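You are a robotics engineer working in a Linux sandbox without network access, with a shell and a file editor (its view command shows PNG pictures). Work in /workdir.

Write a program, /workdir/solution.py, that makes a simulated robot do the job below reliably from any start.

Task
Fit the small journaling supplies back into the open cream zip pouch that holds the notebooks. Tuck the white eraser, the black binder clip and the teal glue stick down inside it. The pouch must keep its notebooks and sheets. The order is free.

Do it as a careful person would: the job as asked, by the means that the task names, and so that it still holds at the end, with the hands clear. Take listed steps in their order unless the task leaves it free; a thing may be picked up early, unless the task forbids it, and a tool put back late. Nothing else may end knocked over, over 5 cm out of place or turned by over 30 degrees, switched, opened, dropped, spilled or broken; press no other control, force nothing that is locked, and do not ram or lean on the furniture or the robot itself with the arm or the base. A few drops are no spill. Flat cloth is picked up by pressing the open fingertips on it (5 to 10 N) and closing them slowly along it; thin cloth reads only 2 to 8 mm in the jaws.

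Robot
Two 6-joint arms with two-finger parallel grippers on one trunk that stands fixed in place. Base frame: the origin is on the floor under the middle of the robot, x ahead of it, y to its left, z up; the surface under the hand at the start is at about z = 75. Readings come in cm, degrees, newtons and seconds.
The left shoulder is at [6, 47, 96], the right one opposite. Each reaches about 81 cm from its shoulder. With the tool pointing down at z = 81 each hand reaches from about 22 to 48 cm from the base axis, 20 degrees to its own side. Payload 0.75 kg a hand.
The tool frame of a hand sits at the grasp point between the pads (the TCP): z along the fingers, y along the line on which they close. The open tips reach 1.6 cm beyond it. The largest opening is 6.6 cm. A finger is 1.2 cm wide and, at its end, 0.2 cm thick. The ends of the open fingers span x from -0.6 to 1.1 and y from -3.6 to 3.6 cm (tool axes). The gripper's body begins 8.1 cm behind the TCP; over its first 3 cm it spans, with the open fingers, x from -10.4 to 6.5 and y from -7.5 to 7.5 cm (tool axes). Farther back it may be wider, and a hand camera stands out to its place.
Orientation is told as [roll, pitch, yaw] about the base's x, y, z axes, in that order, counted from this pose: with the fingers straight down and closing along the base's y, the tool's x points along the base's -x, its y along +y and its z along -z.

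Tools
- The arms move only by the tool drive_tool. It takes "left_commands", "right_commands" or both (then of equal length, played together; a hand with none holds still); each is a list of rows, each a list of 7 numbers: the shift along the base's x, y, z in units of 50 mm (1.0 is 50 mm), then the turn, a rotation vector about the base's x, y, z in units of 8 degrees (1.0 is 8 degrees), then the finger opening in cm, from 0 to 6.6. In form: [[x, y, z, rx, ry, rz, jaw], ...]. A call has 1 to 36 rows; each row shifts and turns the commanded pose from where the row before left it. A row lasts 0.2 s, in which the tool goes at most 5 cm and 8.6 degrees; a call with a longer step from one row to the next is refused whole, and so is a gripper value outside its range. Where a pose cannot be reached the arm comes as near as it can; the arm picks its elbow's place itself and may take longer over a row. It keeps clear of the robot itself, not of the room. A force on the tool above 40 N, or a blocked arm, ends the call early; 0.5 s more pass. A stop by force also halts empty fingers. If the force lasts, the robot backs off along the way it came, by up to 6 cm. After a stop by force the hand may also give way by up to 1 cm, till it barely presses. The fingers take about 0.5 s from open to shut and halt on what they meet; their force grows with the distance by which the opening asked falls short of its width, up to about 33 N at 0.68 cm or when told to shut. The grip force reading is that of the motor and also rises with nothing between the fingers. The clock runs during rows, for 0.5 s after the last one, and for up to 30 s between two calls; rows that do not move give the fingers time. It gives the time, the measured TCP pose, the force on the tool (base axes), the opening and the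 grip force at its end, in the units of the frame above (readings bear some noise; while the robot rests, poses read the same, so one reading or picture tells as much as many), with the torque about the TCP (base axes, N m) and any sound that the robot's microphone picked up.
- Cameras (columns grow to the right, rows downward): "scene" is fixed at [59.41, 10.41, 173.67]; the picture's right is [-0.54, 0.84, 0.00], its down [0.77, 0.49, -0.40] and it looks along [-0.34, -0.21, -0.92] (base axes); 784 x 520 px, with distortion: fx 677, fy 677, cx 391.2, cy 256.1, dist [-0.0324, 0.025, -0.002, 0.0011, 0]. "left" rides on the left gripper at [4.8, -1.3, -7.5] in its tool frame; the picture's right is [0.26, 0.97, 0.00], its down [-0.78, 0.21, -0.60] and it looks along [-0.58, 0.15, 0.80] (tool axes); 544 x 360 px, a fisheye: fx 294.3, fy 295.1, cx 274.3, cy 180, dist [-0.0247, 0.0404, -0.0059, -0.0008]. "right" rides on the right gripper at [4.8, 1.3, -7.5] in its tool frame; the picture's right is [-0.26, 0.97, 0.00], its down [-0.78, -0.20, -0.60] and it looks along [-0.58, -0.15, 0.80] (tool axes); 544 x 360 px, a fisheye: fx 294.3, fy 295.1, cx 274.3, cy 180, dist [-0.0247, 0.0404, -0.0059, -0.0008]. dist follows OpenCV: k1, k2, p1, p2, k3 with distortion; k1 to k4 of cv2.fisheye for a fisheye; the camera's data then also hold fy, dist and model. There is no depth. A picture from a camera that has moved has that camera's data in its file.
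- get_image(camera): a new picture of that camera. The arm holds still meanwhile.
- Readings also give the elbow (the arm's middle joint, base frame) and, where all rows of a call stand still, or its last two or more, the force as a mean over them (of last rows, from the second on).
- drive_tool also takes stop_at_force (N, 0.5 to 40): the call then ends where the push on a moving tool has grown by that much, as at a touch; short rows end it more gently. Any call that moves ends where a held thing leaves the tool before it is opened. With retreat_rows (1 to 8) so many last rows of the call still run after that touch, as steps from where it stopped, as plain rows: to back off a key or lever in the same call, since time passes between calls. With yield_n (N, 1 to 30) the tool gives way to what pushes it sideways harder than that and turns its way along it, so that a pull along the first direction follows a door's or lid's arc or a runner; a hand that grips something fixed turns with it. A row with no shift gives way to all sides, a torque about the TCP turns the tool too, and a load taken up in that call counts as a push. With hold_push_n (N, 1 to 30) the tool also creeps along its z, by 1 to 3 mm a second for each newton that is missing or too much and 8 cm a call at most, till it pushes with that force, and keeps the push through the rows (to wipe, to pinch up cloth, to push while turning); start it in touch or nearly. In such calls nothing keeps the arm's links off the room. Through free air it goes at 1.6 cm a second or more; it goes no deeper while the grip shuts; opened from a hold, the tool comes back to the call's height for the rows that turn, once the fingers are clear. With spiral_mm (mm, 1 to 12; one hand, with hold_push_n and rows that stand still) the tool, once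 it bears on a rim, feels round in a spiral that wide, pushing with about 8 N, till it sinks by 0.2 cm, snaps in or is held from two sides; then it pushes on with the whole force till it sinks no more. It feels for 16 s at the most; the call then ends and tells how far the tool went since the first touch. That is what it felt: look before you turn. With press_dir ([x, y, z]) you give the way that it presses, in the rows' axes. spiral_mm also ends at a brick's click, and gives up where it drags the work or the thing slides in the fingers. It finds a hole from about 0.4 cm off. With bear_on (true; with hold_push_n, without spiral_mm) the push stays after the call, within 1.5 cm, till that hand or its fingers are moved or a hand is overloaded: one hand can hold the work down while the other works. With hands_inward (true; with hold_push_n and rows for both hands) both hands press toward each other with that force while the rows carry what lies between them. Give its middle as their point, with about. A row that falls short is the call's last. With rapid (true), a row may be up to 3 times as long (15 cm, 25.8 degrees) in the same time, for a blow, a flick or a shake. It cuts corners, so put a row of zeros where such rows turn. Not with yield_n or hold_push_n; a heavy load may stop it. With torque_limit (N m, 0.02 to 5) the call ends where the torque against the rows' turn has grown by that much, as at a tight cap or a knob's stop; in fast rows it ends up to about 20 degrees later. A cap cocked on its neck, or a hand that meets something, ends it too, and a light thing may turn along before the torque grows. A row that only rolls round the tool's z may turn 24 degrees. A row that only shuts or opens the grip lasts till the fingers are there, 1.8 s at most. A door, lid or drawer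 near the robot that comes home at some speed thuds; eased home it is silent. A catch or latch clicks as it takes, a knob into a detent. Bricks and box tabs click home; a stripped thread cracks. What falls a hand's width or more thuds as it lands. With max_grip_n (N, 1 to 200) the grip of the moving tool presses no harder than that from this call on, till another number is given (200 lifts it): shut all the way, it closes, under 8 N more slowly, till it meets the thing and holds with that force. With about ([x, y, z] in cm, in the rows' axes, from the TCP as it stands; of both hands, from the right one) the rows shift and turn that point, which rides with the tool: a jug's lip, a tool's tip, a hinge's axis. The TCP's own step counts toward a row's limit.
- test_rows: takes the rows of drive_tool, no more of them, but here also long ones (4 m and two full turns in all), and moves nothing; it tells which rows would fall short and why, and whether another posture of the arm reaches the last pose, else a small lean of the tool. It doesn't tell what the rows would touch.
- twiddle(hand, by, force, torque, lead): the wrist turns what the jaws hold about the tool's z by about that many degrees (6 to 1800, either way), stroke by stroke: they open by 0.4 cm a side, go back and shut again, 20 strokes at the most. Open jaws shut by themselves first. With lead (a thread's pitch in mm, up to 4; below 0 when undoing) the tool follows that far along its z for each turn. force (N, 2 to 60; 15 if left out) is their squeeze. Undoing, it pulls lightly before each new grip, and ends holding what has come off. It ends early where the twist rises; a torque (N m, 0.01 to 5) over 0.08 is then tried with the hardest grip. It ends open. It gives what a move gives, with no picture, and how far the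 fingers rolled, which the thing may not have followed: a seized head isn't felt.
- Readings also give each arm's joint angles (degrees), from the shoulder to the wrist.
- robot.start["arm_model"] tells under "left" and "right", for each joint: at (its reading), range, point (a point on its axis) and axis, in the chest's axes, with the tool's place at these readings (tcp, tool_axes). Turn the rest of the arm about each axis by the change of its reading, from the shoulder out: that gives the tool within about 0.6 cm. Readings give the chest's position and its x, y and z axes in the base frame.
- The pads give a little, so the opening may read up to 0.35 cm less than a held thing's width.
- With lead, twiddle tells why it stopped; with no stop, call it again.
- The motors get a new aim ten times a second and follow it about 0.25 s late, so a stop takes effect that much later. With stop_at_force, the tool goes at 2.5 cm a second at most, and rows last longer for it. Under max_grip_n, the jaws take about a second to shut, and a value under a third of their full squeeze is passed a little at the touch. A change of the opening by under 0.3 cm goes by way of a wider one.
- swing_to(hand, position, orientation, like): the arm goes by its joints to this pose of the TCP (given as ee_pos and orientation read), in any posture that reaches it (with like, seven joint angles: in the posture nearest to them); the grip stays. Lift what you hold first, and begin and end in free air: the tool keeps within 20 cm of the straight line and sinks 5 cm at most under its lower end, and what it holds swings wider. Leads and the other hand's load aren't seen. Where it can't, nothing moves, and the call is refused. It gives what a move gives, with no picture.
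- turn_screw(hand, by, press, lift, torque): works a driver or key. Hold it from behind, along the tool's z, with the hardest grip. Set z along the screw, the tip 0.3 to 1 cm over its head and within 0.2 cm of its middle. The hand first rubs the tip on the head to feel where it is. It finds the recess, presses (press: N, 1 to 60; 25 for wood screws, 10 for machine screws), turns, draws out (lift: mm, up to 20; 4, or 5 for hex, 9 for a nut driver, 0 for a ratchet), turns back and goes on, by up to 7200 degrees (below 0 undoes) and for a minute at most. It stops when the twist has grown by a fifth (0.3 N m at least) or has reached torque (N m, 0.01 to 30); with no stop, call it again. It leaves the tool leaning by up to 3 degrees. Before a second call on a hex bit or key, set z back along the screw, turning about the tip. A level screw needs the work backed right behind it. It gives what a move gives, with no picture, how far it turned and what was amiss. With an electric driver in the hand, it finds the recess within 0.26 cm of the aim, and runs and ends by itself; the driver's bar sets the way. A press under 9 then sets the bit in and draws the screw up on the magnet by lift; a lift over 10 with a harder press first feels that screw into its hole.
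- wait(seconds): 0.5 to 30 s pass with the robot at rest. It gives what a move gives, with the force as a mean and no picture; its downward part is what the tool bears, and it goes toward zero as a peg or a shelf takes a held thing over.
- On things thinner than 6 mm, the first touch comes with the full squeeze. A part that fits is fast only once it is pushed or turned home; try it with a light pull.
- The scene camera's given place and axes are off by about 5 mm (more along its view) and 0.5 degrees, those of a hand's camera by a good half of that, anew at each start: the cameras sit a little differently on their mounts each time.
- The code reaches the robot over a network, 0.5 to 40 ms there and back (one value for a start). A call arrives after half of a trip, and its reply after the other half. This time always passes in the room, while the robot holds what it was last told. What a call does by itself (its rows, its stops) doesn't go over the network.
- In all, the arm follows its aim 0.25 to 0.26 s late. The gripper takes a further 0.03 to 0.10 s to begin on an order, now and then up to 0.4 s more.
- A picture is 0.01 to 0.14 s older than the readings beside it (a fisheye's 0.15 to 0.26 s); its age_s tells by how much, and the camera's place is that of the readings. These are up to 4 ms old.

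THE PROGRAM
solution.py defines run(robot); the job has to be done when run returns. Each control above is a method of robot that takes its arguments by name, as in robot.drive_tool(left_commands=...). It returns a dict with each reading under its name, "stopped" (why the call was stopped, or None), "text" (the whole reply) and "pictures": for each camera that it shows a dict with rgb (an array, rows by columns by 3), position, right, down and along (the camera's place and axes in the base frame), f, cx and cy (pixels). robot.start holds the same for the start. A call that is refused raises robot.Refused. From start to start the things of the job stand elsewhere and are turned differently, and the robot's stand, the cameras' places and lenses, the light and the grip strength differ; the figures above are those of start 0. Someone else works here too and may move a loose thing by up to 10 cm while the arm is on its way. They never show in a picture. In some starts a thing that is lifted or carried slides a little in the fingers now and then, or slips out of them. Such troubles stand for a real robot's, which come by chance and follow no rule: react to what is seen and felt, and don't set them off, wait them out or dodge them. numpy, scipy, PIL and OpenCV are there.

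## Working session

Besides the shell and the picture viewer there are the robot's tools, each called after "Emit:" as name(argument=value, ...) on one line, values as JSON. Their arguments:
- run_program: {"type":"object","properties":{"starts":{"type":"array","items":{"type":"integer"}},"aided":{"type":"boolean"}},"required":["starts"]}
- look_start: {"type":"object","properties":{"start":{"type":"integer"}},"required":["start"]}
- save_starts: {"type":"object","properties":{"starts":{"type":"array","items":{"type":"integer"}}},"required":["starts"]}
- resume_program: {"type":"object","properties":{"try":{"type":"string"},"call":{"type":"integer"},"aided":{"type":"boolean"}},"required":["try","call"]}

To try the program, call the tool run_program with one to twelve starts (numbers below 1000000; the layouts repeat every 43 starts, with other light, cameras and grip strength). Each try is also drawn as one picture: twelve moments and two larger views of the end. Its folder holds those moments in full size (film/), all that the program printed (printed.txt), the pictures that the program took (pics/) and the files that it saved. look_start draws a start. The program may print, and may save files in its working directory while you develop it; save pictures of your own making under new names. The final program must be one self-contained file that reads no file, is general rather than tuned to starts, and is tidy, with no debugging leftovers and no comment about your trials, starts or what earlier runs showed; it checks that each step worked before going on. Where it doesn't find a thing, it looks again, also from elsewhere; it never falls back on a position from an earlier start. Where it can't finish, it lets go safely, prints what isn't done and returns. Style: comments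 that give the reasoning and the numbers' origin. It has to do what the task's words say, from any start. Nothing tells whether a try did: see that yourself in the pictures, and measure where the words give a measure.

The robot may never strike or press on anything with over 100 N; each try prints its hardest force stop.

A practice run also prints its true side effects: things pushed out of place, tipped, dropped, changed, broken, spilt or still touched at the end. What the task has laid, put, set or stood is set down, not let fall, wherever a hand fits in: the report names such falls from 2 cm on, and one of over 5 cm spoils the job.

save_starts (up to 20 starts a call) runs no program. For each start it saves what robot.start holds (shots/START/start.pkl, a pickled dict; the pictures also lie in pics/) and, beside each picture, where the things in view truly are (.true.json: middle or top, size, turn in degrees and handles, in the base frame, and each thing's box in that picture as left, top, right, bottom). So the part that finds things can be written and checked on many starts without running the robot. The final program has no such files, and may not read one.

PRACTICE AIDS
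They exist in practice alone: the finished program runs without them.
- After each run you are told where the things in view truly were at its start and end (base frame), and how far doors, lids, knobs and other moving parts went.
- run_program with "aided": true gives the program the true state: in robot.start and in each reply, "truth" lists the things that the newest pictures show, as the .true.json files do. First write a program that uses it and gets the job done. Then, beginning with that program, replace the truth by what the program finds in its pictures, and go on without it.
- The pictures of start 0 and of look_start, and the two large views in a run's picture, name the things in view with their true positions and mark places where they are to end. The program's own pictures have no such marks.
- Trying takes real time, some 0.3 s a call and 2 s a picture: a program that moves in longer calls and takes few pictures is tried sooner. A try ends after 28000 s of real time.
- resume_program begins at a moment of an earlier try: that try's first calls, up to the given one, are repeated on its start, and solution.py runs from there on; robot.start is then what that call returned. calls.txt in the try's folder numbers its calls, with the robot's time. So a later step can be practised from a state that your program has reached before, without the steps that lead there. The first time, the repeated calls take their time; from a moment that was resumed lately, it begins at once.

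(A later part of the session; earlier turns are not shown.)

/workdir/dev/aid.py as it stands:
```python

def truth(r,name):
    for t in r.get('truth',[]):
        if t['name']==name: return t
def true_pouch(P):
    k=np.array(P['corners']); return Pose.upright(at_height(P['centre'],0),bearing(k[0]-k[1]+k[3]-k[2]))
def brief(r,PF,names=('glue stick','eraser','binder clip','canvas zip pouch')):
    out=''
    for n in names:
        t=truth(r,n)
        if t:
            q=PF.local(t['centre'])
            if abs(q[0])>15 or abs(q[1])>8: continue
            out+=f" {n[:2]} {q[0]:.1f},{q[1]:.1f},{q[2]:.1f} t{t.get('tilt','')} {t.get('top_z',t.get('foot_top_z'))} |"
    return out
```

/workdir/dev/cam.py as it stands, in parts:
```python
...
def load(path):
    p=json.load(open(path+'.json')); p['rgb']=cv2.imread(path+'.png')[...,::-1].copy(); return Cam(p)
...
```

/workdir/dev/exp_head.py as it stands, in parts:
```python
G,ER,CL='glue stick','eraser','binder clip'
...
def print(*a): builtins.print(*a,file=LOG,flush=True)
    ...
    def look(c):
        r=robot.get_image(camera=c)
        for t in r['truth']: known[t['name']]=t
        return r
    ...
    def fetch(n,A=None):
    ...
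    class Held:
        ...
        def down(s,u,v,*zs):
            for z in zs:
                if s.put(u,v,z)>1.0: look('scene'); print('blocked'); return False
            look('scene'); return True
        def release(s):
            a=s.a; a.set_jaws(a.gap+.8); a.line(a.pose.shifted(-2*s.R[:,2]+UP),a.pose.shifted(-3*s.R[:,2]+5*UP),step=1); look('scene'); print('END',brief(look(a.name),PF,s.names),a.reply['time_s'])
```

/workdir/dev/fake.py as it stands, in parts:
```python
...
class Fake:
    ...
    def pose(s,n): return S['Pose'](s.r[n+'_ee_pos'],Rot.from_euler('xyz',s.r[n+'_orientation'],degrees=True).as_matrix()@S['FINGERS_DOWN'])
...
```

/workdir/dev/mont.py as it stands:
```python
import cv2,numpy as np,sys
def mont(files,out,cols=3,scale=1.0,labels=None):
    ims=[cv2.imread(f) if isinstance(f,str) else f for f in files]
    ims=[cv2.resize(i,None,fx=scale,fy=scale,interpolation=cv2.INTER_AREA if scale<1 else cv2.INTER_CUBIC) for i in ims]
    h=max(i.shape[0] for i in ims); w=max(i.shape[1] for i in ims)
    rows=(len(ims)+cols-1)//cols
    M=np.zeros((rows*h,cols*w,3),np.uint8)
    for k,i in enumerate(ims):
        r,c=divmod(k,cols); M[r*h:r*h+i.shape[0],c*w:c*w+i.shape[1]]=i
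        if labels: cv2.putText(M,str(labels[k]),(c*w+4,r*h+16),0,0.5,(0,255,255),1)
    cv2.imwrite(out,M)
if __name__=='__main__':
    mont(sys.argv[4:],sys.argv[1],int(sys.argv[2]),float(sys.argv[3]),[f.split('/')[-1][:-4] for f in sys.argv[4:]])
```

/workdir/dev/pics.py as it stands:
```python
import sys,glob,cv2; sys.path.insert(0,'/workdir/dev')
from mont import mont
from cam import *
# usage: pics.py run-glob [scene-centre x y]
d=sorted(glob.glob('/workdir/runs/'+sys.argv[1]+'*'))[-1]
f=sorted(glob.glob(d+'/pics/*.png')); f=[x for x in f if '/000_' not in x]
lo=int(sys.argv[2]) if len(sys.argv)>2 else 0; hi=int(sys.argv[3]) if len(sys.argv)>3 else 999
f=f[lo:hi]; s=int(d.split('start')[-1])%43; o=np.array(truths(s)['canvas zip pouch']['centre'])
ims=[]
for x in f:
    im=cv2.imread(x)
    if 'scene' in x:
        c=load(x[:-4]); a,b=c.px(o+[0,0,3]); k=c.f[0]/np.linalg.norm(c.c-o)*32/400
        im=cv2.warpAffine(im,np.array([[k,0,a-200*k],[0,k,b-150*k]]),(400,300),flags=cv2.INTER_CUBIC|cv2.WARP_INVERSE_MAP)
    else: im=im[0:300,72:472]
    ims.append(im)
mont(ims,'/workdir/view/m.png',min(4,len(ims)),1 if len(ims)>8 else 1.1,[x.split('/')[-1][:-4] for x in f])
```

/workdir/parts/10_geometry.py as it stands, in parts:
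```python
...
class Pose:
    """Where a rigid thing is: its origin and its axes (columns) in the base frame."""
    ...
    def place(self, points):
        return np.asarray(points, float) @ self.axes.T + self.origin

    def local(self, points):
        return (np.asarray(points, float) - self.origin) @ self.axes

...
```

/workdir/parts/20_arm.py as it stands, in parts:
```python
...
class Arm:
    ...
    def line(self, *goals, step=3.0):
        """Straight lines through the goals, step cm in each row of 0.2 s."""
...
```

Emit:
run_program(starts=[3,31,28,14,35], aided=true)

```text
start 3: the program crashed; ended at 56 s after 66 calls; force stops 0; side effects: none; picture: runs/016_start3/film.png
truly, at the start (base frame, cm): glue stick middle [34.6, 3.3, 79.8], turned 26.0 degrees; canvas zip pouch middle [57.1, -5.5, 80.8]; eraser middle [32.2, -20.8, 75.6], turned -65.0 degrees; binder clip middle [35.0, -42.1, 75.8], turned 72.0 degrees; index card middle [39.8, 61.0, 75.0], its own corners [[36.1, 66.2, 75.0], [36.1, 55.7, 75.0], [43.5, 55.7, 75.0], [43.5, 66.2, 75.0]], 100% lying open; chipboard card middle [55.0, 48.0, 75.1], turned -86.0 degrees; sketch pad middle [51.0, 64.0, 75.4], turned -90.0 degrees; rubber stamp middle [69.5, 45.0, 78.9], turned -82.0 degrees; ink pad middle [71.0, 56.5, 75.8], turned -90.0 degrees; pen middle [46.0, -32.1, 76.0], turned -142.0 degrees; mesh pen pouch middle [48.2, -33.5, 76.5]; brush pen middle [48.7, -32.7, 76.1], turned 43.0 degrees; highlighter middle [50.9, -33.7, 76.5], turned 43.0 degrees; pink sticker book cover middle [49.4, -28.4, 75.5], turned to -0.0 degrees (shut 0.0, open 180.0); rubber stamp middle [76.0, 45.5, 78.9], turned -96.0 degrees; pink sticker book middle [49.3, -28.3, 75.2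], turned -45.0 degrees
truly, at the end (base frame, cm): glue stick middle [33.8, 7.7, 76.3], turned 4.0 degrees; canvas zip pouch middle [57.1, -5.5, 80.8]; eraser middle [32.2, -20.8, 75.6], turned -65.0 degrees; binder clip middle [35.0, -42.1, 75.8], turned 72.0 degrees; white memo book cover middle [58.0, -3.3, 80.4], turned to -0.0 degrees (shut 0.0, open 180.0); white memo book middle [57.9, -3.9, 80.3], turned -90.0 degrees; yellow notebook cover middle [57.8, -4.9, 80.7], turned to 0.0 degrees (shut 0.0, open 180.0); sticker sheet middle [56.3, -7.9, 80.7], its own corners [[50.5, -7.3, 75.1], [62.0, -8.9, 75.1], [62.1, -8.5, 86.2], [50.6, -7.0, 86.2]], 10% lying open; sticker sheet middle [56.3, -7.8, 80.5], its own corners [[50.2, -7.1, 75.1], [62.3, -8.7, 75.1], [62.4, -8.5, 85.9], [50.3, -6.9, 85.9]], 10% lying open; grey notebook cover middle [57.2, -6.2, 80.3], turned to -0.0 degrees (shut 0.0, open 180.0); yellow notebook middle [57.7, -5.6, 80.8], turned 82.0 degrees; kraft card middle [56.6, -8.2, 80.7], its own corners [[52.2, -7.8, 75.1], [61.1, -8.9, 75.1], [61.1, -8.5, 86.3], [52.2, -7.4, 86.3]], 12% lying open; grey notebook middle [57.0, -7.0, 80.2], turned 83.0 degrees; pouch zip slider middle [66.3, -6.4, 87.5], turned 168.0 degrees; zip pull middle [65.9, -7.8, 87.7], turned to -5.5 degrees (shut 0.0, open 25.0); key ring middle [65.6, -9.2, 86.8], turned to -3.5 degrees (shut 0.0, open 120.0)
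truly, parts that move: pink sticker book cover turns from 0 (shut) to 180 (open) degrees: -0 at the start, -0 to -0 on the way, -0 at the end; white memo book cover turns from 0 (shut) to 180 (open) degrees: -0 at the start, -0 to -0 on the way, -0 at the end; yellow notebook cover turns from 0 (shut) to 180 (open) degrees: 0 at the start, 0 to 0 on the way, 0 at the end; grey notebook cover turns from 0 (shut) to 180 (open) degrees: -0 at the start, -0 to -0 on the way, -0 at the end; zip pull turns from 0 (shut) to 25 (open) degrees: -5.5 at the start, -5.5 to -5.5 on the way, -5.5 at the end; lobster clasp turns from 0 (shut) to 110 (open) degrees: -1.4 at the start, -1.4 to -1.4 on the way, -1.4 at the end; key ring turns from 0 (shut) to 120 (open) degrees: -3.5 at the start, -3.5 to -3.5 on the way, -3.5 at the end
Traceback (most recent call last):
  File "solution.py", line 382, in run
    H=Held(G,fetch(G)); H.put(-5.5,.2,87,2,1.5,True); H.put(-5.5,.2,86.4); H.put(-8.6,.2,86.3)
  File "solution.py", line 347, in __init__
    s.n,s.a=n,a; _,h0,t0,_=insert_axes(a,n); hd=hd or h0; tilt=tilt or t0; s.L={G:9.7,ER:6.2,CL:5.3}[n]
                           ~~~~~~~~~~~^^^^^
  File "solution.py", line 293, in insert_axes
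    R=hand_axes(PF.heading-a.side*hd,tilt,True); back=level(PF.heading-a.side*hd)*(0 if n==G else -1.7)
                           ^^^^^^
AttributeError: 'NoneType' object has no attribute 'side'

start 31: the program ran to its end; ended at 113 s after 104 calls; force stops 0; side effects: binder clip is still touched; picture: runs/016_start31/film.png
truly, at the start (base frame, cm): glue stick middle [45.3, 9.8, 79.8], turned 69.0 degrees; canvas zip pouch middle [57.1, -5.5, 80.8]; eraser middle [43.3, -8.3, 75.6], turned -151.0 degrees; binder clip middle [34.3, -27.1, 75.8], turned 114.0 degrees; pen middle [46.0, -32.1, 76.0], turned -142.0 degrees; white memo book cover middle [58.0, -3.3, 80.4], turned to -0.0 degrees (shut 0.0, open 180.0); black sticker album cover middle [57.9, -2.8, 80.0], turned to -0.0 degrees (shut 0.0, open 180.0); sticker sheet middle [56.3, -8.0, 80.7], its own corners [[50.5, -7.3, 75.1], [62.0, -8.9, 75.1], [62.1, -8.5, 86.2], [50.6, -7.0, 86.2]], 10% lying open; white memo book middle [57.9, -4.0, 80.3], turned -90.0 degrees; black sticker album middle [57.9, -3.1, 79.9], turned -97.0 degrees; sticker sheet middle [56.3, -7.8, 80.5], its own corners [[50.2, -7.1, 75.1], [62.3, -8.7, 75.1], [62.4, -8.5, 85.9], [50.3, -6.9, 85.9]], 10% lying open; yellow notebook cover middle [57.8, -4.9, 80.7], turned to 0.0 degrees (shut 0.0, open 180.0); grey notebook cover middle [57.1, -6.2, 80.3], turned to -0.0 degrees (shut 0.0, open 180.0); yellow notebook middle [57.7, -5.6, 80.8], turned 82.0 degrees; kraft card middle [56.6, -8.2, 80.7], its own corners [[52.2, -7.8, 75.1], [61.1, -8.9, 75.1], [61.1, -8.5, 86.3], [52.2, -7.4, 86.3]], 12% lying open; grey notebook middle [57.0, -7.0, 80.2], turned 83.0 degrees
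truly, at the end (base frame, cm): glue stick middle [48.9, -3.9, 80.8], turned 73.0 degrees; canvas zip pouch middle [56.9, -5.4, 80.6]; eraser middle [43.3, -8.3, 75.6], turned -151.0 degrees; binder clip middle [57.5, -5.1, 89.3], turned 170.0 degrees; pouch zip slider middle [66.0, -6.3, 87.5], turned 171.0 degrees; zip pull middle [65.8, -7.4, 87.0], turned to 25.0 degrees (shut 0.0, open 25.0); key ring middle [65.8, -8.4, 85.5], turned to -21.4 degrees (shut 0.0, open 120.0); yellow notebook cover middle [57.9, -4.8, 80.7], turned to -0.0 degrees (shut 0.0, open 180.0); kraft card middle [56.6, -8.1, 80.7], its own corners [[52.1, -7.8, 75.1], [61.1, -9.0, 75.1], [61.1, -8.3, 86.3], [52.2, -7.2, 86.3]], 13% lying open; yellow notebook middle [57.8, -5.5, 80.8], turned 80.0 degrees; sticker sheet middle [56.3, -7.9, 80.7], its own corners [[50.5, -7.4, 75.1], [62.0, -8.9, 75.1], [62.1, -8.2, 86.2], [50.6, -6.8, 86.2]], 12% lying open; sticker sheet middle [56.3, -7.7, 80.5], its own corners [[50.2, -7.2, 75.1], [62.3, -8.7, 75.1], [62.4, -8.3, 85.9], [50.3, -6.7, 85.9]], 12% lying open; grey notebook cover middle [57.2, -6.1, 80.3], turned to -0.0 degrees (shut 0.0, open 180.0); grey notebook middle [57.1, -6.9, 80.2], turned 82.0 degrees; white memo book middle [57.9, -3.9, 80.3], turned -95.0 degrees; white memo book cover middle [57.9, -3.3, 80.4], turned to -0.0 degrees (shut 0.0, open 180.0)
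truly, parts that move: white memo book cover turns from 0 (shut) to 180 (open) degrees: -0 at the start, -0 to -0 on the way, -0 at the end; black sticker album cover turns from 0 (shut) to 180 (open) degrees: -0 at the start, -0 to -0 on the way, -0 at the end; yellow notebook cover turns from 0 (shut) to 180 (open) degrees: 0 at the start, 0 to 0 on the way, -0 at the end; grey notebook cover turns from 0 (shut) to 180 (open) degrees: -0 at the start, -0 to -0 on the way, -0 at the end; pink sticker book cover turns from 0 (shut) to 180 (open) degrees: -0 at the start, -0 to -0 on the way, -0 at the end; zip pull turns from 0 (shut) to 25 (open) degrees: -5.5 at the start, -6.2 to 25 on the way, 25 at the end; key ring turns from 0 (shut) to 120 (open) degrees: -3.5 at the start, -28.7 to -3.5 on the way, -21.4 at the end

start 28: the program ran to its end; ended at 172 s after 158 calls; force stops 0; side effects: none; picture: runs/016_start28/film.png
truly, at the start (base frame, cm): glue stick middle [44.3, 38.4, 79.8], turned -56.0 degrees; canvas zip pouch middle [57.1, 4.5, 80.8]; eraser middle [24.3, 8.4, 75.6], turned -148.0 degrees; binder clip middle [37.3, -3.4, 75.8], turned 101.0 degrees; sticker sheet middle [56.3, 2.1, 80.7], its own corners [[50.5, 2.7, 75.1], [62.0, 1.1, 75.1], [62.1, 1.5, 86.2], [50.6, 3.0, 86.2]], 10% lying open; sticker sheet middle [56.3, 2.2, 80.5], its own corners [[50.2, 2.9, 75.1], [62.3, 1.3, 75.1], [62.4, 1.5, 85.9], [50.3, 3.1, 85.9]], 10% lying open; kraft card middle [56.6, 1.8, 80.7], its own corners [[52.2, 2.2, 75.1], [61.1, 1.1, 75.1], [61.1, 1.5, 86.3], [52.2, 2.6, 86.3]], 12% lying open; pen middle [46.0, -22.1, 76.0], turned -142.0 degrees; grey notebook middle [57.0, 3.0, 80.2], turned 83.0 degrees; pink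 sticker book cover middle [49.4, -18.4, 75.5], turned to -0.0 degrees (shut 0.0, open 180.0); grey notebook cover middle [57.2, 3.8, 80.3], turned to -0.0 degrees (shut 0.0, open 180.0); pink sticker book middle [49.3, -18.3, 75.2], turned -45.0 degrees; yellow notebook middle [57.7, 4.4, 80.8], turned 82.0 degrees; yellow notebook cover middle [57.8, 5.1, 80.7], turned to 0.0 degrees (shut 0.0, open 180.0); mesh pen pouch middle [48.2, -23.5, 76.5]; brush pen middle [48.7, -22.7, 76.1], turned 43.0 degrees
truly, at the end (base frame, cm): glue stick middle [48.8, 5.4, 80.9], turned -159.0 degrees; canvas zip pouch middle [57.0, 4.2, 80.6]; eraser middle [58.7, 8.4, 76.1], turned 173.0 degrees; binder clip middle [59.6, 14.0, 77.5], turned 71.0 degrees; black sticker album middle [57.9, 6.3, 79.9], turned -98.0 degrees; white memo book cover middle [58.4, 5.8, 80.4], turned to -0.0 degrees (shut 0.0, open 180.0); white memo book middle [58.3, 5.2, 80.3], turned -102.0 degrees; yellow notebook cover middle [57.9, 4.5, 80.7], turned to -0.0 degrees (shut 0.0, open 180.0); pouch zip slider middle [66.1, 3.0, 87.3], turned 170.0 degrees; yellow notebook middle [57.8, 3.8, 80.8], turned 88.0 degrees; zip pull middle [65.8, 1.9, 86.8], turned to 24.8 degrees (shut 0.0, open 25.0); grey notebook cover middle [57.1, 3.3, 80.3], turned to -0.0 degrees (shut 0.0, open 180.0); grey notebook middle [57.0, 2.5, 80.2], turned 85.0 degrees; sticker sheet middle [56.3, 1.7, 80.7], its own corners [[50.5, 2.5, 75.1], [62.1, 1.0, 75.1], [62.1, 1.0, 86.2], [50.6, 2.5, 86.2]], 9% lying open; sticker sheet middle [56.3, 1.8, 80.5], its own corners [[50.2, 2.6, 75.1], [62.3, 1.0, 75.1], [62.3, 1.0, 85.9], [50.2, 2.6, 85.9]], 9% lying open; kraft card middle [56.7, 1.6, 80.7], its own corners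 [[52.2, 2.2, 75.1], [61.1, 1.1, 75.1], [61.1, 1.0, 86.3], [52.2, 2.2, 86.3]], 11% lying open
truly, parts that move: pink sticker book cover turns from 0 (shut) to 180 (open) degrees: -0 at the start, -0 to -0 on the way, -0 at the end; grey notebook cover turns from 0 (shut) to 180 (open) degrees: -0 at the start, -0 to -0 on the way, -0 at the end; yellow notebook cover turns from 0 (shut) to 180 (open) degrees: 0 at the start, 0 to 0 on the way, -0 at the end; black sticker album cover turns from 0 (shut) to 180 (open) degrees: -0 at the start, -0 to -0 on the way, -0 at the end; white memo book cover turns from 0 (shut) to 180 (open) degrees: -0 at the start, -0 to -0 on the way, -0 at the end; zip pull turns from 0 (shut) to 25 (open) degrees: -5.5 at the start, -5.5 to 25 on the way, 24.8 at the end; key ring turns from 0 (shut) to 120 (open) degrees: -3.5 at the start, -27.9 to -2.5 on the way, -21.8 at the end

start 14: the program ran to its end; ended at 94 s after 90 calls; force stops 0; side effects: binder clip is still touched; picture: runs/016_start14/film.png
truly, at the start (base frame, cm): glue stick middle [30.0, 20.8, 79.8], turned -174.0 degrees; canvas zip pouch middle [57.1, -5.5, 80.8]; eraser middle [36.3, -0.7, 75.6], turned -151.0 degrees; binder clip middle [31.4, -25.8, 75.8], turned 80.0 degrees; sticker sheet middle [56.3, -7.9, 80.7], its own corners [[50.5, -7.3, 75.1], [62.0, -8.9, 75.1], [62.1, -8.5, 86.2], [50.6, -7.0, 86.2]], 10% lying open; white memo book cover middle [58.0, -3.3, 80.4], turned to -0.0 degrees (shut 0.0, open 180.0); sticker sheet middle [56.3, -7.8, 80.5], its own corners [[50.2, -7.1, 75.1], [62.3, -8.7, 75.1], [62.4, -8.5, 85.9], [50.3, -6.9, 85.9]], 10% lying open; black sticker album cover middle [57.9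, -2.8, 80.0], turned to -0.0 degrees (shut 0.0, open 180.0); kraft card middle [56.6, -8.2, 80.7], its own corners [[52.2, -7.8, 75.1], [61.1, -8.9, 75.1], [61.1, -8.5, 86.3], [52.2, -7.4, 86.3]], 12% lying open; black sticker album middle [57.9, -3.0, 79.9], turned -97.0 degrees; white memo book middle [57.9, -3.9, 80.3], turned -90.0 degrees; yellow notebook cover middle [57.8, -4.9, 80.7], turned to 0.0 degrees (shut 0.0, open 180.0); grey notebook cover middle [57.2, -6.2, 80.3], turned to -0.0 degrees (shut 0.0, open 180.0); yellow notebook middle [57.7, -5.6, 80.8], turned 82.0 degrees; grey notebook middle [57.0, -7.0, 80.2], turned 83.0 degrees; pen middle [46.0, -32.1, 76.0], turned -142.0 degrees
truly, at the end (base frame, cm): glue stick middle [48.8, -4.2, 81.1], turned -152.0 degrees; canvas zip pouch middle [57.0, -5.4, 80.7]; eraser middle [36.3, -0.7, 75.6], turned -151.0 degrees; binder clip middle [56.9, -7.0, 89.1], turned 167.0 degrees; zip pull middle [66.0, -7.4, 86.9], turned to 25.0 degrees (shut 0.0, open 25.0); pouch zip slider middle [66.2, -6.3, 87.4], turned 173.0 degrees; kraft card middle [56.7, -8.0, 80.7], its own corners [[52.2, -7.8, 75.1], [61.1, -8.9, 75.1], [61.2, -8.2, 86.3], [52.3, -7.0, 86.3]], 14% lying open; key ring middle [66.0, -8.5, 85.4], turned to -18.3 degrees (shut 0.0, open 120.0); sticker sheet middle [56.3, -7.8, 80.7], its own corners [[50.5, -7.4, 75.1], [62.0, -8.9, 75.1], [62.1, -8.2, 86.2], [50.6, -6.7, 86.2]], 13% lying open; sticker sheet middle [56.3, -7.7, 80.5], its own corners [[50.2, -7.1, 75.1], [62.3, -8.7, 75.1], [62.4, -8.2, 85.9], [50.3, -6.6, 85.9]], 12% lying open; grey notebook middle [57.4, -6.8, 80.2], turned 84.0 degrees; yellow notebook middle [57.8, -5.4, 80.8], turned 82.0 degrees; yellow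 notebook cover middle [57.9, -4.8, 80.7], turned to -0.0 degrees (shut 0.0, open 180.0); grey notebook cover middle [57.5, -6.0, 80.3], turned to -0.0 degrees (shut 0.0, open 180.0); white memo book middle [57.9, -4.0, 80.3], turned -87.0 degrees; white memo book cover middle [58.0, -3.4, 80.4], turned to -0.0 degrees (shut 0.0, open 180.0)
truly, parts that move: white memo book cover turns from 0 (shut) to 180 (open) degrees: -0 at the start, -0 to -0 on the way, -0 at the end; black sticker album cover turns from 0 (shut) to 180 (open) degrees: -0 at the start, -0 to -0 on the way, -0 at the end; yellow notebook cover turns from 0 (shut) to 180 (open) degrees: 0 at the start, 0 to 0 on the way, -0 at the end; grey notebook cover turns from 0 (shut) to 180 (open) degrees: -0 at the start, -0 to -0 on the way, -0 at the end; zip pull turns from 0 (shut) to 25 (open) degrees: -5.5 at the start, -5.5 to 25 on the way, 25 at the end; key ring turns from 0 (shut) to 120 (open) degrees: -3.5 at the start, -29.7 to -3.2 on the way, -18.3 at the end; pink sticker book cover turns from 0 (shut) to 180 (open) degrees: -0 at the start, -0 to -0 on the way, -0 at the end; lobster clasp turns from 0 (shut) to 110 (open) degrees: -13.4 at the start, -13.4 to -11.1 on the way, -11.1 at the end

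start 35: the program ran to its end; ended at 158 s after 146 calls; force stops 2, the hardest at 43 N; side effects: none; picture: runs/016_start35/film.png
truly, at the start (base frame, cm): glue stick middle [35.6, 26.0, 79.8], turned 131.0 degrees; canvas zip pouch middle [58.4, 36.5, 80.8]; eraser middle [29.8, 5.7, 75.6], turned -100.0 degrees; binder clip middle [47.2, 9.2, 75.8], turned -132.0 degrees; zip pull middle [66.3, 41.0, 87.7], turned to -5.5 degrees (shut 0.0, open 25.0)
truly, at the end (base frame, cm): glue stick middle [36.2, 22.6, 76.3], turned -71.0 degrees; canvas zip pouch middle [58.6, 36.4, 80.8]; eraser middle [55.8, 31.7, 82.6], turned 31.0 degrees; pouch zip slider middle [65.5, 41.9, 87.3], turned -153.0 degrees; yellow notebook cover middle [58.3, 37.7, 80.7], turned to -0.0 degrees (shut 0.0, open 180.0); sticker sheet middle [59.1, 34.6, 80.5], its own corners [[54.3, 30.8, 75.1], [64.2, 37.9, 75.1], [63.8, 38.5, 85.9], [53.9, 31.4, 85.9]], 15% lying open; zip pull middle [65.9, 40.9, 86.6], turned to 25.0 degrees (shut 0.0, open 25.0); sticker sheet middle [59.7, 33.8, 80.6], its own corners [[54.8, 30.7, 75.1], [64.0, 37.8, 75.1], [64.3, 37.3, 86.2], [55.8, 29.4, 86.1]], 20% lying open; yellow notebook middle [58.7, 37.1, 80.8], turned 126.0 degrees; grey notebook cover middle [58.6, 36.3, 80.3], turned to -0.0 degrees (shut 0.0, open 180.0); grey notebook middle [59.1, 35.7, 80.3], turned 126.0 degrees; white memo book middle [57.8, 38.2, 80.3], turned 126.0 degrees; white memo book cover middle [57.4, 38.7, 80.3], turned to -0.0 degrees (shut 0.0, open 180.0); kraft card middle [60.8, 33.1, 80.6], its own corners [[56.7, 31.1, 75.1], [63.7, 36.8, 75.1], [63.8, 36.2, 86.2], [57.5, 29.9, 86.0]], 20% lying open; black sticker album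 cover middle [56.9, 39.1, 80.0], turned to -0.0 degrees (shut 0.0, open 180.0); black sticker album middle [57.1, 38.9, 79.9], turned 122.0 degrees
truly, parts that move: zip pull turns from 0 (shut) to 25 (open) degrees: -5.5 at the start, -8.4 to 25 on the way, 25 at the end; white memo book cover turns from 0 (shut) to 180 (open) degrees: -0 at the start, -0 to 0.6 on the way, -0 at the end; black sticker album cover turns from 0 (shut) to 180 (open) degrees: -0 at the start, -0 to -0 on the way, -0 at the end; grey notebook cover turns from 0 (shut) to 180 (open) degrees: -0 at the start, -0 to -0 on the way, -0 at the end; yellow notebook cover turns from 0 (shut) to 180 (open) degrees: 0 at the start, 0 to 0 on the way, -0 at the end; key ring turns from 0 (shut) to 120 (open) degrees: -3.5 at the start, -31.2 to -3.4 on the way, -13 at the end; lobster clasp turns from 0 (shut) to 110 (open) degrees: -1.4 at the start, -19 to -1.4 on the way, -2.1 at the end; pink sticker book cover turns from 0 (shut) to 180 (open) degrees: -0 at the start, -0 to -0 on the way, -0 at the end
```

```bash
cd /workdir && for s in 3 31 14 28 35; do echo "== $s"; cat runs/016_start$s/log.txt | grep -v '^(-[58]\.[56], 0.2' | sed 's/\[75.1, [0-9.]*\]//g; s/  */ /g' | cut -c1-130 | awk '/^tip/{printf "%s %s %s ->",$2,$5,$6; next} {print}'; done
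```

```text
== 3
RW
take glue stick left gap 2.12 18.0
not lifted
take glue stick left gap 0.0 27.0
take glue stick left gap 0.0 35.5
take glue stick left gap 0.0 44.0
take glue stick left gap 0.0 52.7
== 31
RM
take glue stick left gap 2.27 17.6
glue stick left 60 50 [ 43. 43. 48. 27. 44. 143.] 79.0 7 [92.6, 102.6]
off -0.1 8.2
END gl -8.3,0.4,80.8 t3 [75.9, 85.7] | er -13.3,-4.6,75.6 t0 [75.0, 76.2] | ca -0.2,0.1,80.6 t 87.7 | 36.2
take binder clip right gap 3.1 51.0
relayed
take binder clip right gap 3.1 74.4
binder clip right 86 50 [ 31. 32. 76. 51. 46. 104.] 170.0 89 [90.8, 96.2]
off -1.1 5.2
(0, 1, 87.3) [-0.2 0.1 -0.1] Fz 0.4 gl -8.3,0.4,80.8 t3 [75.9, 85.7] | er -13.3,-4.6,75.6 t0 [75.0, 76.2] | bi -0.2,1.1,89.8 t89 [
0.55 v-0.03 z88.7 -> (0,-0.10,84.7) lag1.1 bi u-0.0 v0.30 z88.5 t90 | gr-1.3 ye0.2 wh1.7 kr-2.5
0.7 v0.06 z88.7 -> (0,0.05,84.7) lag1.0 bi u-0.1 v0.50 z88.5 t90 | gr-1.3 ye0.3 wh1.8 kr-2.4
0.85 v0.27 z88.6 -> (0,0.20,84.7) lag1.0 bi u-0.3 v0.47 z88.5 t91 | gr-1.3 ye0.2 wh1.7 kr-2.5
1.0 v0.28 z88.6 -> (0,0.35,84.7) lag1.0 bi u-0.1 v0.69 z88.5 t91 | gr-1.2 ye0.3 wh1.8 kr-2.4
1.15 v0.58 z88.5 -> (0,0.50,84.7) lag1.0 bi u-0.1 v0.89 z88.5 t90 | gr-1.1 ye0.5 wh2.0 kr-2.3
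1.3 v0.67 z88.5 -> (0,0.65,84.7) lag0.6 bi u-0.3 v0.87 z88.1 t90 | gr-1.3 ye0.3 wh1.8 kr-2.5
good []
== 14
RG
take glue stick left gap 2.05 18.1
glue stick left 60 50 [ 43. 43. 49. 27. 44. 144.] -161.0 2 [91.4, 101.2]
off 0.5 8.9
END gl -8.4,0.1,81.0 t0 [76.2, 85.9] | ca -0.2,-0.0,80.7 t 87.8 | 37.0
take binder clip right gap 3.1 51.7
binder clip right 86 50 [ 31. 32. 76. 52. 46. 104.] 167.0 89 [89.8, 95.4]
off -1.3 6.0
(0, 1, 87.3) [0. 0.2 0.2] Fz -7.7 gl -8.4,0.1,81.0 t0 [76.2, 85.9] | bi 0.0,1.2,90.2 t89 [87.4, 93.0] | ca -0.2,-0.0,80.7 t 87.8 |
-0.25 v-0.91 z88.9 -> (0,-0.90,84.7) lag1.1 bi u-0.1 v-0.72 z88.6 t90 | gr-1.3 ye0.2 wh1.7 kr-2.5
-0.4 v-1.16 z88.5 -> (0,-1.05,84.7) lag1.1 bi u-0.3 v-0.45 z88.6 t90 | gr-1.1 ye0.5 wh1.9 kr-2.2
-0.55 v-1.24 z88.1 -> (0,-1.20,84.7) lag0.6 bi u-0.3 v-0.85 z88.1 t90 | gr-1.2 ye0.4 wh1.8 kr-2.3
-0.7 v-1.43 z88.7 -> (0,-1.35,84.7) lag0.6 bi u-0.3 v-1.04 z88.1 t90 | gr-1.2 ye0.4 wh1.8 kr-2.3
-0.85 v-1.65 z88.1 -> (0,-1.50,84.7) lag0.6 bi u0.0 v-1.00 z88.1 t90 | gr-1.1 ye0.5 wh1.9 kr-2.2
-1.0 v-1.59 z89.0 -> (0,-1.65,84.7) lag0.6 bi u-0.1 v-1.53 z88.1 t90 | gr-1.1 ye0.4 wh1.8 kr-2.3
good []
== 28
LM
take glue stick left gap 1.83 15.3
glue stick left 60 50 [ 35. 28. 75. 41. 39. 124.] -146.0 2 [90.4, 100.2]
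off 1.9 9.8
END gl -8.3,0.2,80.8 t0 [75.9, 85.6] | ca -0.2,-0.0,80.6 t 87.7 | 40.7
take binder clip right gap 3.12 56.4
relayed
take binder clip left gap 3.13 82.5
binder clip left 86 50 [28. 39. 64. 52. 64. 95.] -9.0 90 [91.5, 96.8]
off -1.1 4.1
(0, 1, 87.3) [ 0.1 -0. 0.1] Fz 0.6 gl -8.3,0.2,80.8 t0 [75.9, 85.6] | bi 0.1,1.0,89.8 t90 [87.1, 92.5] | ca -0.2,-0.0,80.6 t 87.7 
0.55 v1.19 z88.5 -> (0,1.20,84.7) lag1.1 bi u-0.2 v1.19 z88.5 t90 | gr-1.5 ye-0.1 wh1.5 bl2.4 kr-2.7
0.7 v1.49 z88.7 -> (0,1.35,84.7) lag1.0 bi u-0.2 v0.58 z88.5 t92 | gr-2.0 ye-0.7 wh1.0 bl1.9 kr-3.2
0.85 v1.63 z89.8 -> (0,1.50,84.7) lag0.4 bi u-0.1 v1.30 z88.1 t90 | gr-1.9 ye-0.5 wh1.0 bl2.0 kr-3.0
1.0 v1.88 z88.2 -> (0,1.65,84.7) lag0.5 bi u0.1 v1.53 z88.2 t88 | gr-1.9 ye-0.5 wh1.0 bl2.1 kr-2.9
1.15 v2.03 z88.4 -> (0,1.80,84.7) lag0.5 bi u-0.1 v1.70 z88.2 t89 | gr-2.0 ye-0.5 wh0.9 bl2.0 kr-3.0
1.3 v2.04 z89.8 -> (0,1.95,84.7) lag0.4 bi u-0.3 v1.57 z88.2 t90 | gr-2.1 ye-0.7 wh0.8 bl1.9 kr-3.1
good [1.3]
 (0,1.95,84.5) lag0.6 bi u-0.2 v2.00 z88.1 t89 | gr-2.0 ye-0.6 wh0.9 bl2.0 kr-3.0
 (0,1.95,83) lag2.0 bi u-0.1 v1.40 z88.2 t90 | gr-2.3 ye-0.9 wh0.6 bl1.7 kr-3.3
END gl -8.3,-0.2,80.9 t1 [76.0, 85.7] | ca -0.1,-0.3,80.6 t 87.8 | 134.9
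bi u0.7 v9.48 z77.5 t97 | gr-2.0 ye-0.5 wh0.9 kr-2.9
take eraser left gap 2.12 146.4
eraser left 86 50 [28. 39. 64. 51. 63. 96.] -45.0 92 [89.1, 95.4]
off -1.6 6.7
(-3.4, 1, 87.3) [ 0.1 0. -0. ] Fz -0.9 gl -8.2,-0.2,80.9 t1 [76.0, 85.7] | er -3.3,1.0,90.3 t92 [87.1, 93.5] | ca -0.1,-0.3,80.6 t
 (-3.4,1.80,86.5) lag-0.2 er u-3.6 v1.84 z89.4 t92 | bi u0.7 v9.48 z77.5 t97 | gr-2.0 ye-0.6 wh0.9 kr-2.9
 (-3.4,9.48,84.8) lag0.0 er u-3.7 v9.29 z88.1 t92 | bi u0.7 v9.48 z77.5 t97 | gr-2.0 ye-0.6 wh0.9 kr-2.9
 (-3.4,9.48,83.5) lag0.2 er u-3.3 v9.25 z87.0 t93 | bi u0.7 v9.48 z77.5 t97 | gr-2.0 ye-0.6 wh0.9 kr-2.9
 (-3.4,9.48,82) lag-0.2 er u-3.7 v9.29 z85.0 t93 | bi u0.7 v9.48 z77.5 t97 | gr-2.0 ye-0.6 wh0.9 kr-2.9
 (-3.4,9.48,81) lag0.0 er u-3.5 v9.22 z84.3 t93 | bi u0.7 v9.48 z77.5 t97 | gr-2.0 ye-0.6 wh0.9 kr-2.9
END er 1.1,4.1,76.1 t90 [75.0, 77.2] | gl -8.3,-0.2,80.9 t1 [76.0, 85.8] | ca -0.1,-0.3,80.6 t 87.8 | 171.9
er u1.1 v4.08 z76.1 t90 | bi u1.2 v9.75 z77.5 t97 | gr-2.0 ye-0.6 wh0.9 bl1.9 kr-2.9
== 35
LW
take glue stick left gap 2.07 18.1
glue stick left 30 50 [ 25. 6. 109. -52. 32. -109.] -149.0 5 [91.9, 101.9]
off 0.5 7.9
blocked
take binder clip left gap 3.1 47.8
relayed
take binder clip left gap 5.29 65.8
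binder clip left 86 50 [ 1. 10. 111. 63. 40. 88.] 41.0 86 [91.1, 96.6]
off -1.1 4.9
(0, 1, 87.3) [-0. 0.1 -0.2] Fz 1.6 bi -0.1,1.1,89.7 t86 [86.9, 92.5] | ca 0.0,0.0,80.8 t 87.8 |
-2.9 v-2.22 z89.1 -> (0,-2.25,84.7) lag0.0 bi u-0.1 v-2.16 z87.4 t87 | gr-1.5 ye-0.1 wh1.6 bl2.5
-3.2 v-2.62 z89.3 -> (0,-2.55,84.7) lag-0.0 bi u-0.2 v-2.46 z87.4 t86 | gr-1.6 ye-0.1 wh1.6 bl2.5
-3.5 v-2.86 z89.2 -> (0,-2.85,84.7) lag-0.1 bi u-0.1 v-2.80 z87.3 t87 | gr-1.6 ye-0.1 wh1.5 bl2.5 kr-3.1
-3.8 v-3.20 z89.2 -> (0,-3.15,84.7) lag-0.0 bi u-0.1 v-3.16 z87.4 t87 | gr-1.6 ye-0.1 wh1.4 bl2.5 kr-2.9
-4.1 v-3.56 z89.2 -> (0,-3.45,84.7) lag-0.0 bi u-0.1 v-3.30 z87.4 t87 | gr-1.6 ye-0.1 wh1.4 bl2.5 kr-2.9
good [-2.9 -3.2 -3.5 -3.8 -4.1]
 (0,-2.85,84.5) lag-0.1 bi u-0.1 v-2.80 z87.1 t87 | gr-1.6 ye-0.2 wh1.4 bl2.5
 (0,-2.85,83) lag0.0 bi u-0.1 v-2.80 z85.8 t86 | gr-1.6 ye-0.2 wh1.4 bl2.5 kr-3.2
 (0,-3.11,82.2) lag0.4 bi u-0.0 v-3.50 z85.3 t87 | gr-1.1 ye0.3 wh1.7 bl2.8 kr-3.8
 (0,-3.37,81.4) lag0.1 bi u-0.2 v-3.38 z84.3 t87 | gr-0.4 ye1.2 wh2.4 kr-3.8
END bi -0.3,-2.8,77.5 t84 [74.5, 80.6] | ca 0.1,-0.2,80.8 t 87.8 | 122.6
bi u-0.3 v-2.76 z77.5 t84 | gr-1.4 ye-0.1 wh1.4 kr-3.7
take eraser left gap 5.45 134.8
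eraser left 86 50 [ 1. 10. 111. 63. 39. 88.] 74.0 85 [88.6, 95.1]
off -1.3 7.3
(-3.4, 1, 87.3) [-0.1 0. -0.1] Fz -0.2 er -3.6,1.1,90.2 t86 [87.0, 93.5] | bi -0.3,-2.8,77.5 t84 [74.5, 80.6] | ca 0.1,-0.2,80.8 t
 (-3.4,-1.80,86.5) lag-0.1 er u-3.5 v-1.89 z89.5 t86 | bi u-0.3 v-2.76 z77.5 t84 | gr-1.4 ye-0.1 wh1.4 bl2.5 kr-3.7
 (-3.4,-2.76,84.8) lag0.0 er u-3.5 v-2.75 z88.0 t86 | bi u-0.3 v-2.76 z77.5 t83 | gr-1.3 ye0.2 wh1.5 bl2.6 kr-3.7
 (-3.4,-2.76,83.5) lag0.0 er u-3.5 v-2.75 z86.7 t86 | bi u-0.4 v-2.84 z77.5 t81 | gr-1.3 ye0.2 wh1.5 bl2.6 kr-3.9
 (-3.4,-2.76,82) lag0.0 er u-3.5 v-2.83 z85.2 t86 | bi u-0.3 v-2.90 z77.5 t79 | gr-1.3 ye0.2 wh1.6 bl2.6 kr-4.1
 (-3.4,-2.76,81) lag0.0 er u-3.5 v-2.83 z84.2 t85 | bi u-0.3 v-3.04 z77.5 t78 | gr-1.3 ye0.2 wh1.6 bl2.6 kr-4.2
END bi -0.3,-3.0,77.5 t78 [74.4, 80.6] | er -5.0,-2.2,82.6 t93 [79.4, 85.7] | ca 0.1,-0.2,80.8 t 87.8 | 157.8
er u-5.0 v-2.24 z82.6 t93 | bi u-0.3 v-3.04 z77.5 t78 | gr-1.1 ye0.3 wh1.7 kr-4.2
```

```bash
cd /workdir && head -12 runs/016_start35/log.txt | cut -c1-170; head -30 runs/016_start35/calls.txt | cut -c1-150 | tail -8; ls runs/016_start35/pics/*.png | head -20 | xargs -n1 basename | tr '\n' ' '; python dev/pics.py 016_start35 3 15
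```

```text
LW
take glue stick left gap 2.07 18.1
glue stick left 30 50 [  25.    6.  109.  -52.   32. -109.] -149.0 5 [91.9, 101.9]
off 0.5 7.9
(-5.5, 0.2, 87) [-0.  -0.1  0.1] Fz -0.3  gl -5.6,0.0,91.8 t5 [86.9, 96.8] | ca 0.0,0.0,80.8 t 87.8 |
(-5.5, 0.2, 86.4) [-0. -0.  0.] Fz 7.5  gl -5.6,0.1,91.3 t5 [86.4, 96.3] | ca 0.0,0.0,80.8 t 87.8 |
(-8.6, 0.2, 86.3) [0.  0.1 0.2] Fz -5.9  gl -8.6,0.3,91.4 t5 [86.4, 96.3] | ca 0.0,0.0,80.8 t 87.8 |
(-8.6, 0.2, 84.5) [-0.1 -0.5  1.2] Fz 14.4  gl -8.8,-0.3,90.6 t5 [85.6, 95.5] | ca 0.0,-0.3,80.8 t 87.9 |
blocked
take binder clip left gap 3.1 47.8
relayed
take binder clip left gap 5.29 65.8
23 32.8 s get_image
24 33.9 s drive_tool
25 33.9 s get_image
26 36.0 s drive_tool
27 36.1 s get_image
28 37.8 s drive_tool
29 37.8 s get_image
30 37.8 s get_image
000_left.png 000_right.png 000_scene.png 004_scene.png 005_scene.png 009_left.png 011_left.png 013_left.png 015_left.png 018_left.png 019_scene.png 024_left.png 028_left.png 030_left.png 032_left.png 035_left.png 036_scene.png 037_scene.png 041_left.png 043_left.png 
```

View /workdir/view/m.png

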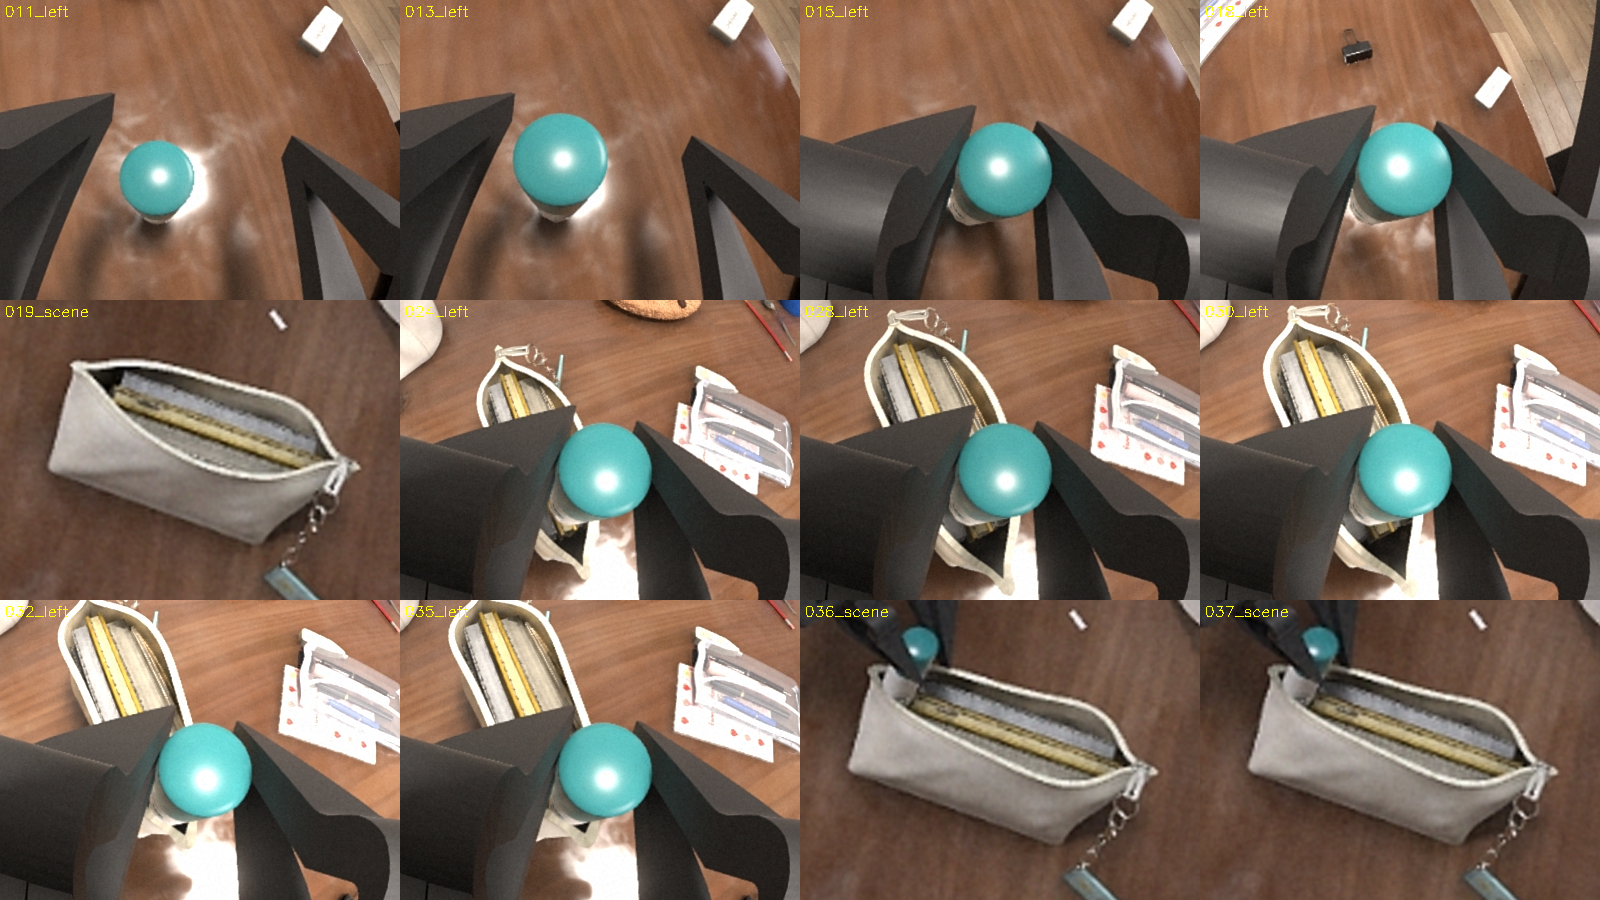

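```bash
cd /workdir && python - <<'E'
import json
for s in (14,31,28,57,42,22): print(s,json.load(open(f'shots/{s}/pics/000_scene.json'))['position'])
E
cat > dev/exp5.py <<'E'

    mode=MODES[round(robot.start['pictures']['scene']['position'][0],1)]; print(mode)
    A=arms[:1] if mode[0]=='L' else arms[1:]; side=1 if mode[1]=='+' else -1
    def state(n):
        r=look(H.a.name); out=''
        for m in (CL,ER):
            t=truth(r,m)
            if t and abs(PF.local(t['centre'])[1])<6 and abs(PF.local(t['centre'])[0])<9: q=PF.local(t['centre']); out+=f"{m[:2]} u{q[0]:.1f} v{q[1]:.1f} z{q[2]:.1f} t{t['tilt']} | "
        return out+' '.join(f"{m[:2]}{PF.local(truth(r,m)['centre'])[1]:.1f}" for m in ('kraft card','grey notebook','yellow notebook','white memo book','black sticker album') if truth(r,m))
    def put(u,v,z,step=.5,say=True):
        a=H.a; g=Pose(PF.place([u,v,z])+H.off,H.R); a.line(g,step=step); lag=a.pose.origin[2]-g.origin[2]
        if say: print(f' ({u},{v:.2f},{z}) lag{lag:.1f}',state(H.n))
        return lag
    H=Held(G,fetch(G)); H.put(-5.5,.2,87,2,1.5,True); put(-5.5,.2,86.4,say=False)
    for u in (-8.7,-9.2):
        put(u,.2,86.3,say=False)
        if put(u,.2,84.8,say=False)<.6: break
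    if H.down(u,.2,79): H.release()
    for n in ((ER,CL) if 'e' in mode else (CL,ER)):
        a=fetch(n,A); H=Held(n,a,86,50); u=0 if n==(ER if 'e' in mode else CL) else -3.2
        f=-.65*(H.h@PF.axes[:,1]) if n==CL else -side*.55
        H.put(u,0,87.3,2,1.5,True); put(u,side*1.8+f,86.7,say=False); ok=False
        for v in (3.1,3.5,3.9,4.3) if n==CL else (3.6,4,4.4,4.8):
            put(u,side*v+f,86.7)
            if put(u,side*v+f,84.0 if side>0 else 84.6,.4)<.45: ok=True; break
            put(u,side*v+f,86.7,say=False)
        if not ok: return
        for z,k in ((83,.3),(82.2,.6),(81.4,1)):
            if put(u,(side*v+f)*(1-k)+k*side*3.1,z)>.9: break
        H.names=(CL,ER,G,'canvas zip pouch'); H.release(); print(state(n))
E
python - <<'E'
import json
M={round(json.load(open(f'/workdir/shots/{s}/pics/000_scene.json'))['position'][0],1):m for s,m in ((14,'R+'),(31,'R-'),(28,'L-'),(57,'R-e'),(42,'R+e'))}
open('/workdir/dev/modes.py','w').write(f'MODES={M}\n')
E
cat parts/10_geometry.py parts/20_arm.py dev/aid.py dev/modes.py dev/exp_head.py dev/exp5.py > solution.py; python dev/fake.py 14 31 28 57 42| uniq -c | head -20
```

```text
14 [36.82, 6.24, 213.87]
31 [56.29, -5.71, 171.99]
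28 [57.18, 10.93, 175.52]
57 [26.41, 10.57, 178.13]
42 [35.06, 18.87, 180.2]
22 [39.22, 8.8, 178.67]
      1 == 14
      1 cpu 0.2
      1 == 31
      1 cpu 0.4
      1 == 28
      1 cpu 0.4
      1 == 57
      1 cpu 0.3
      1 == 42
      1 cpu 0.5
```

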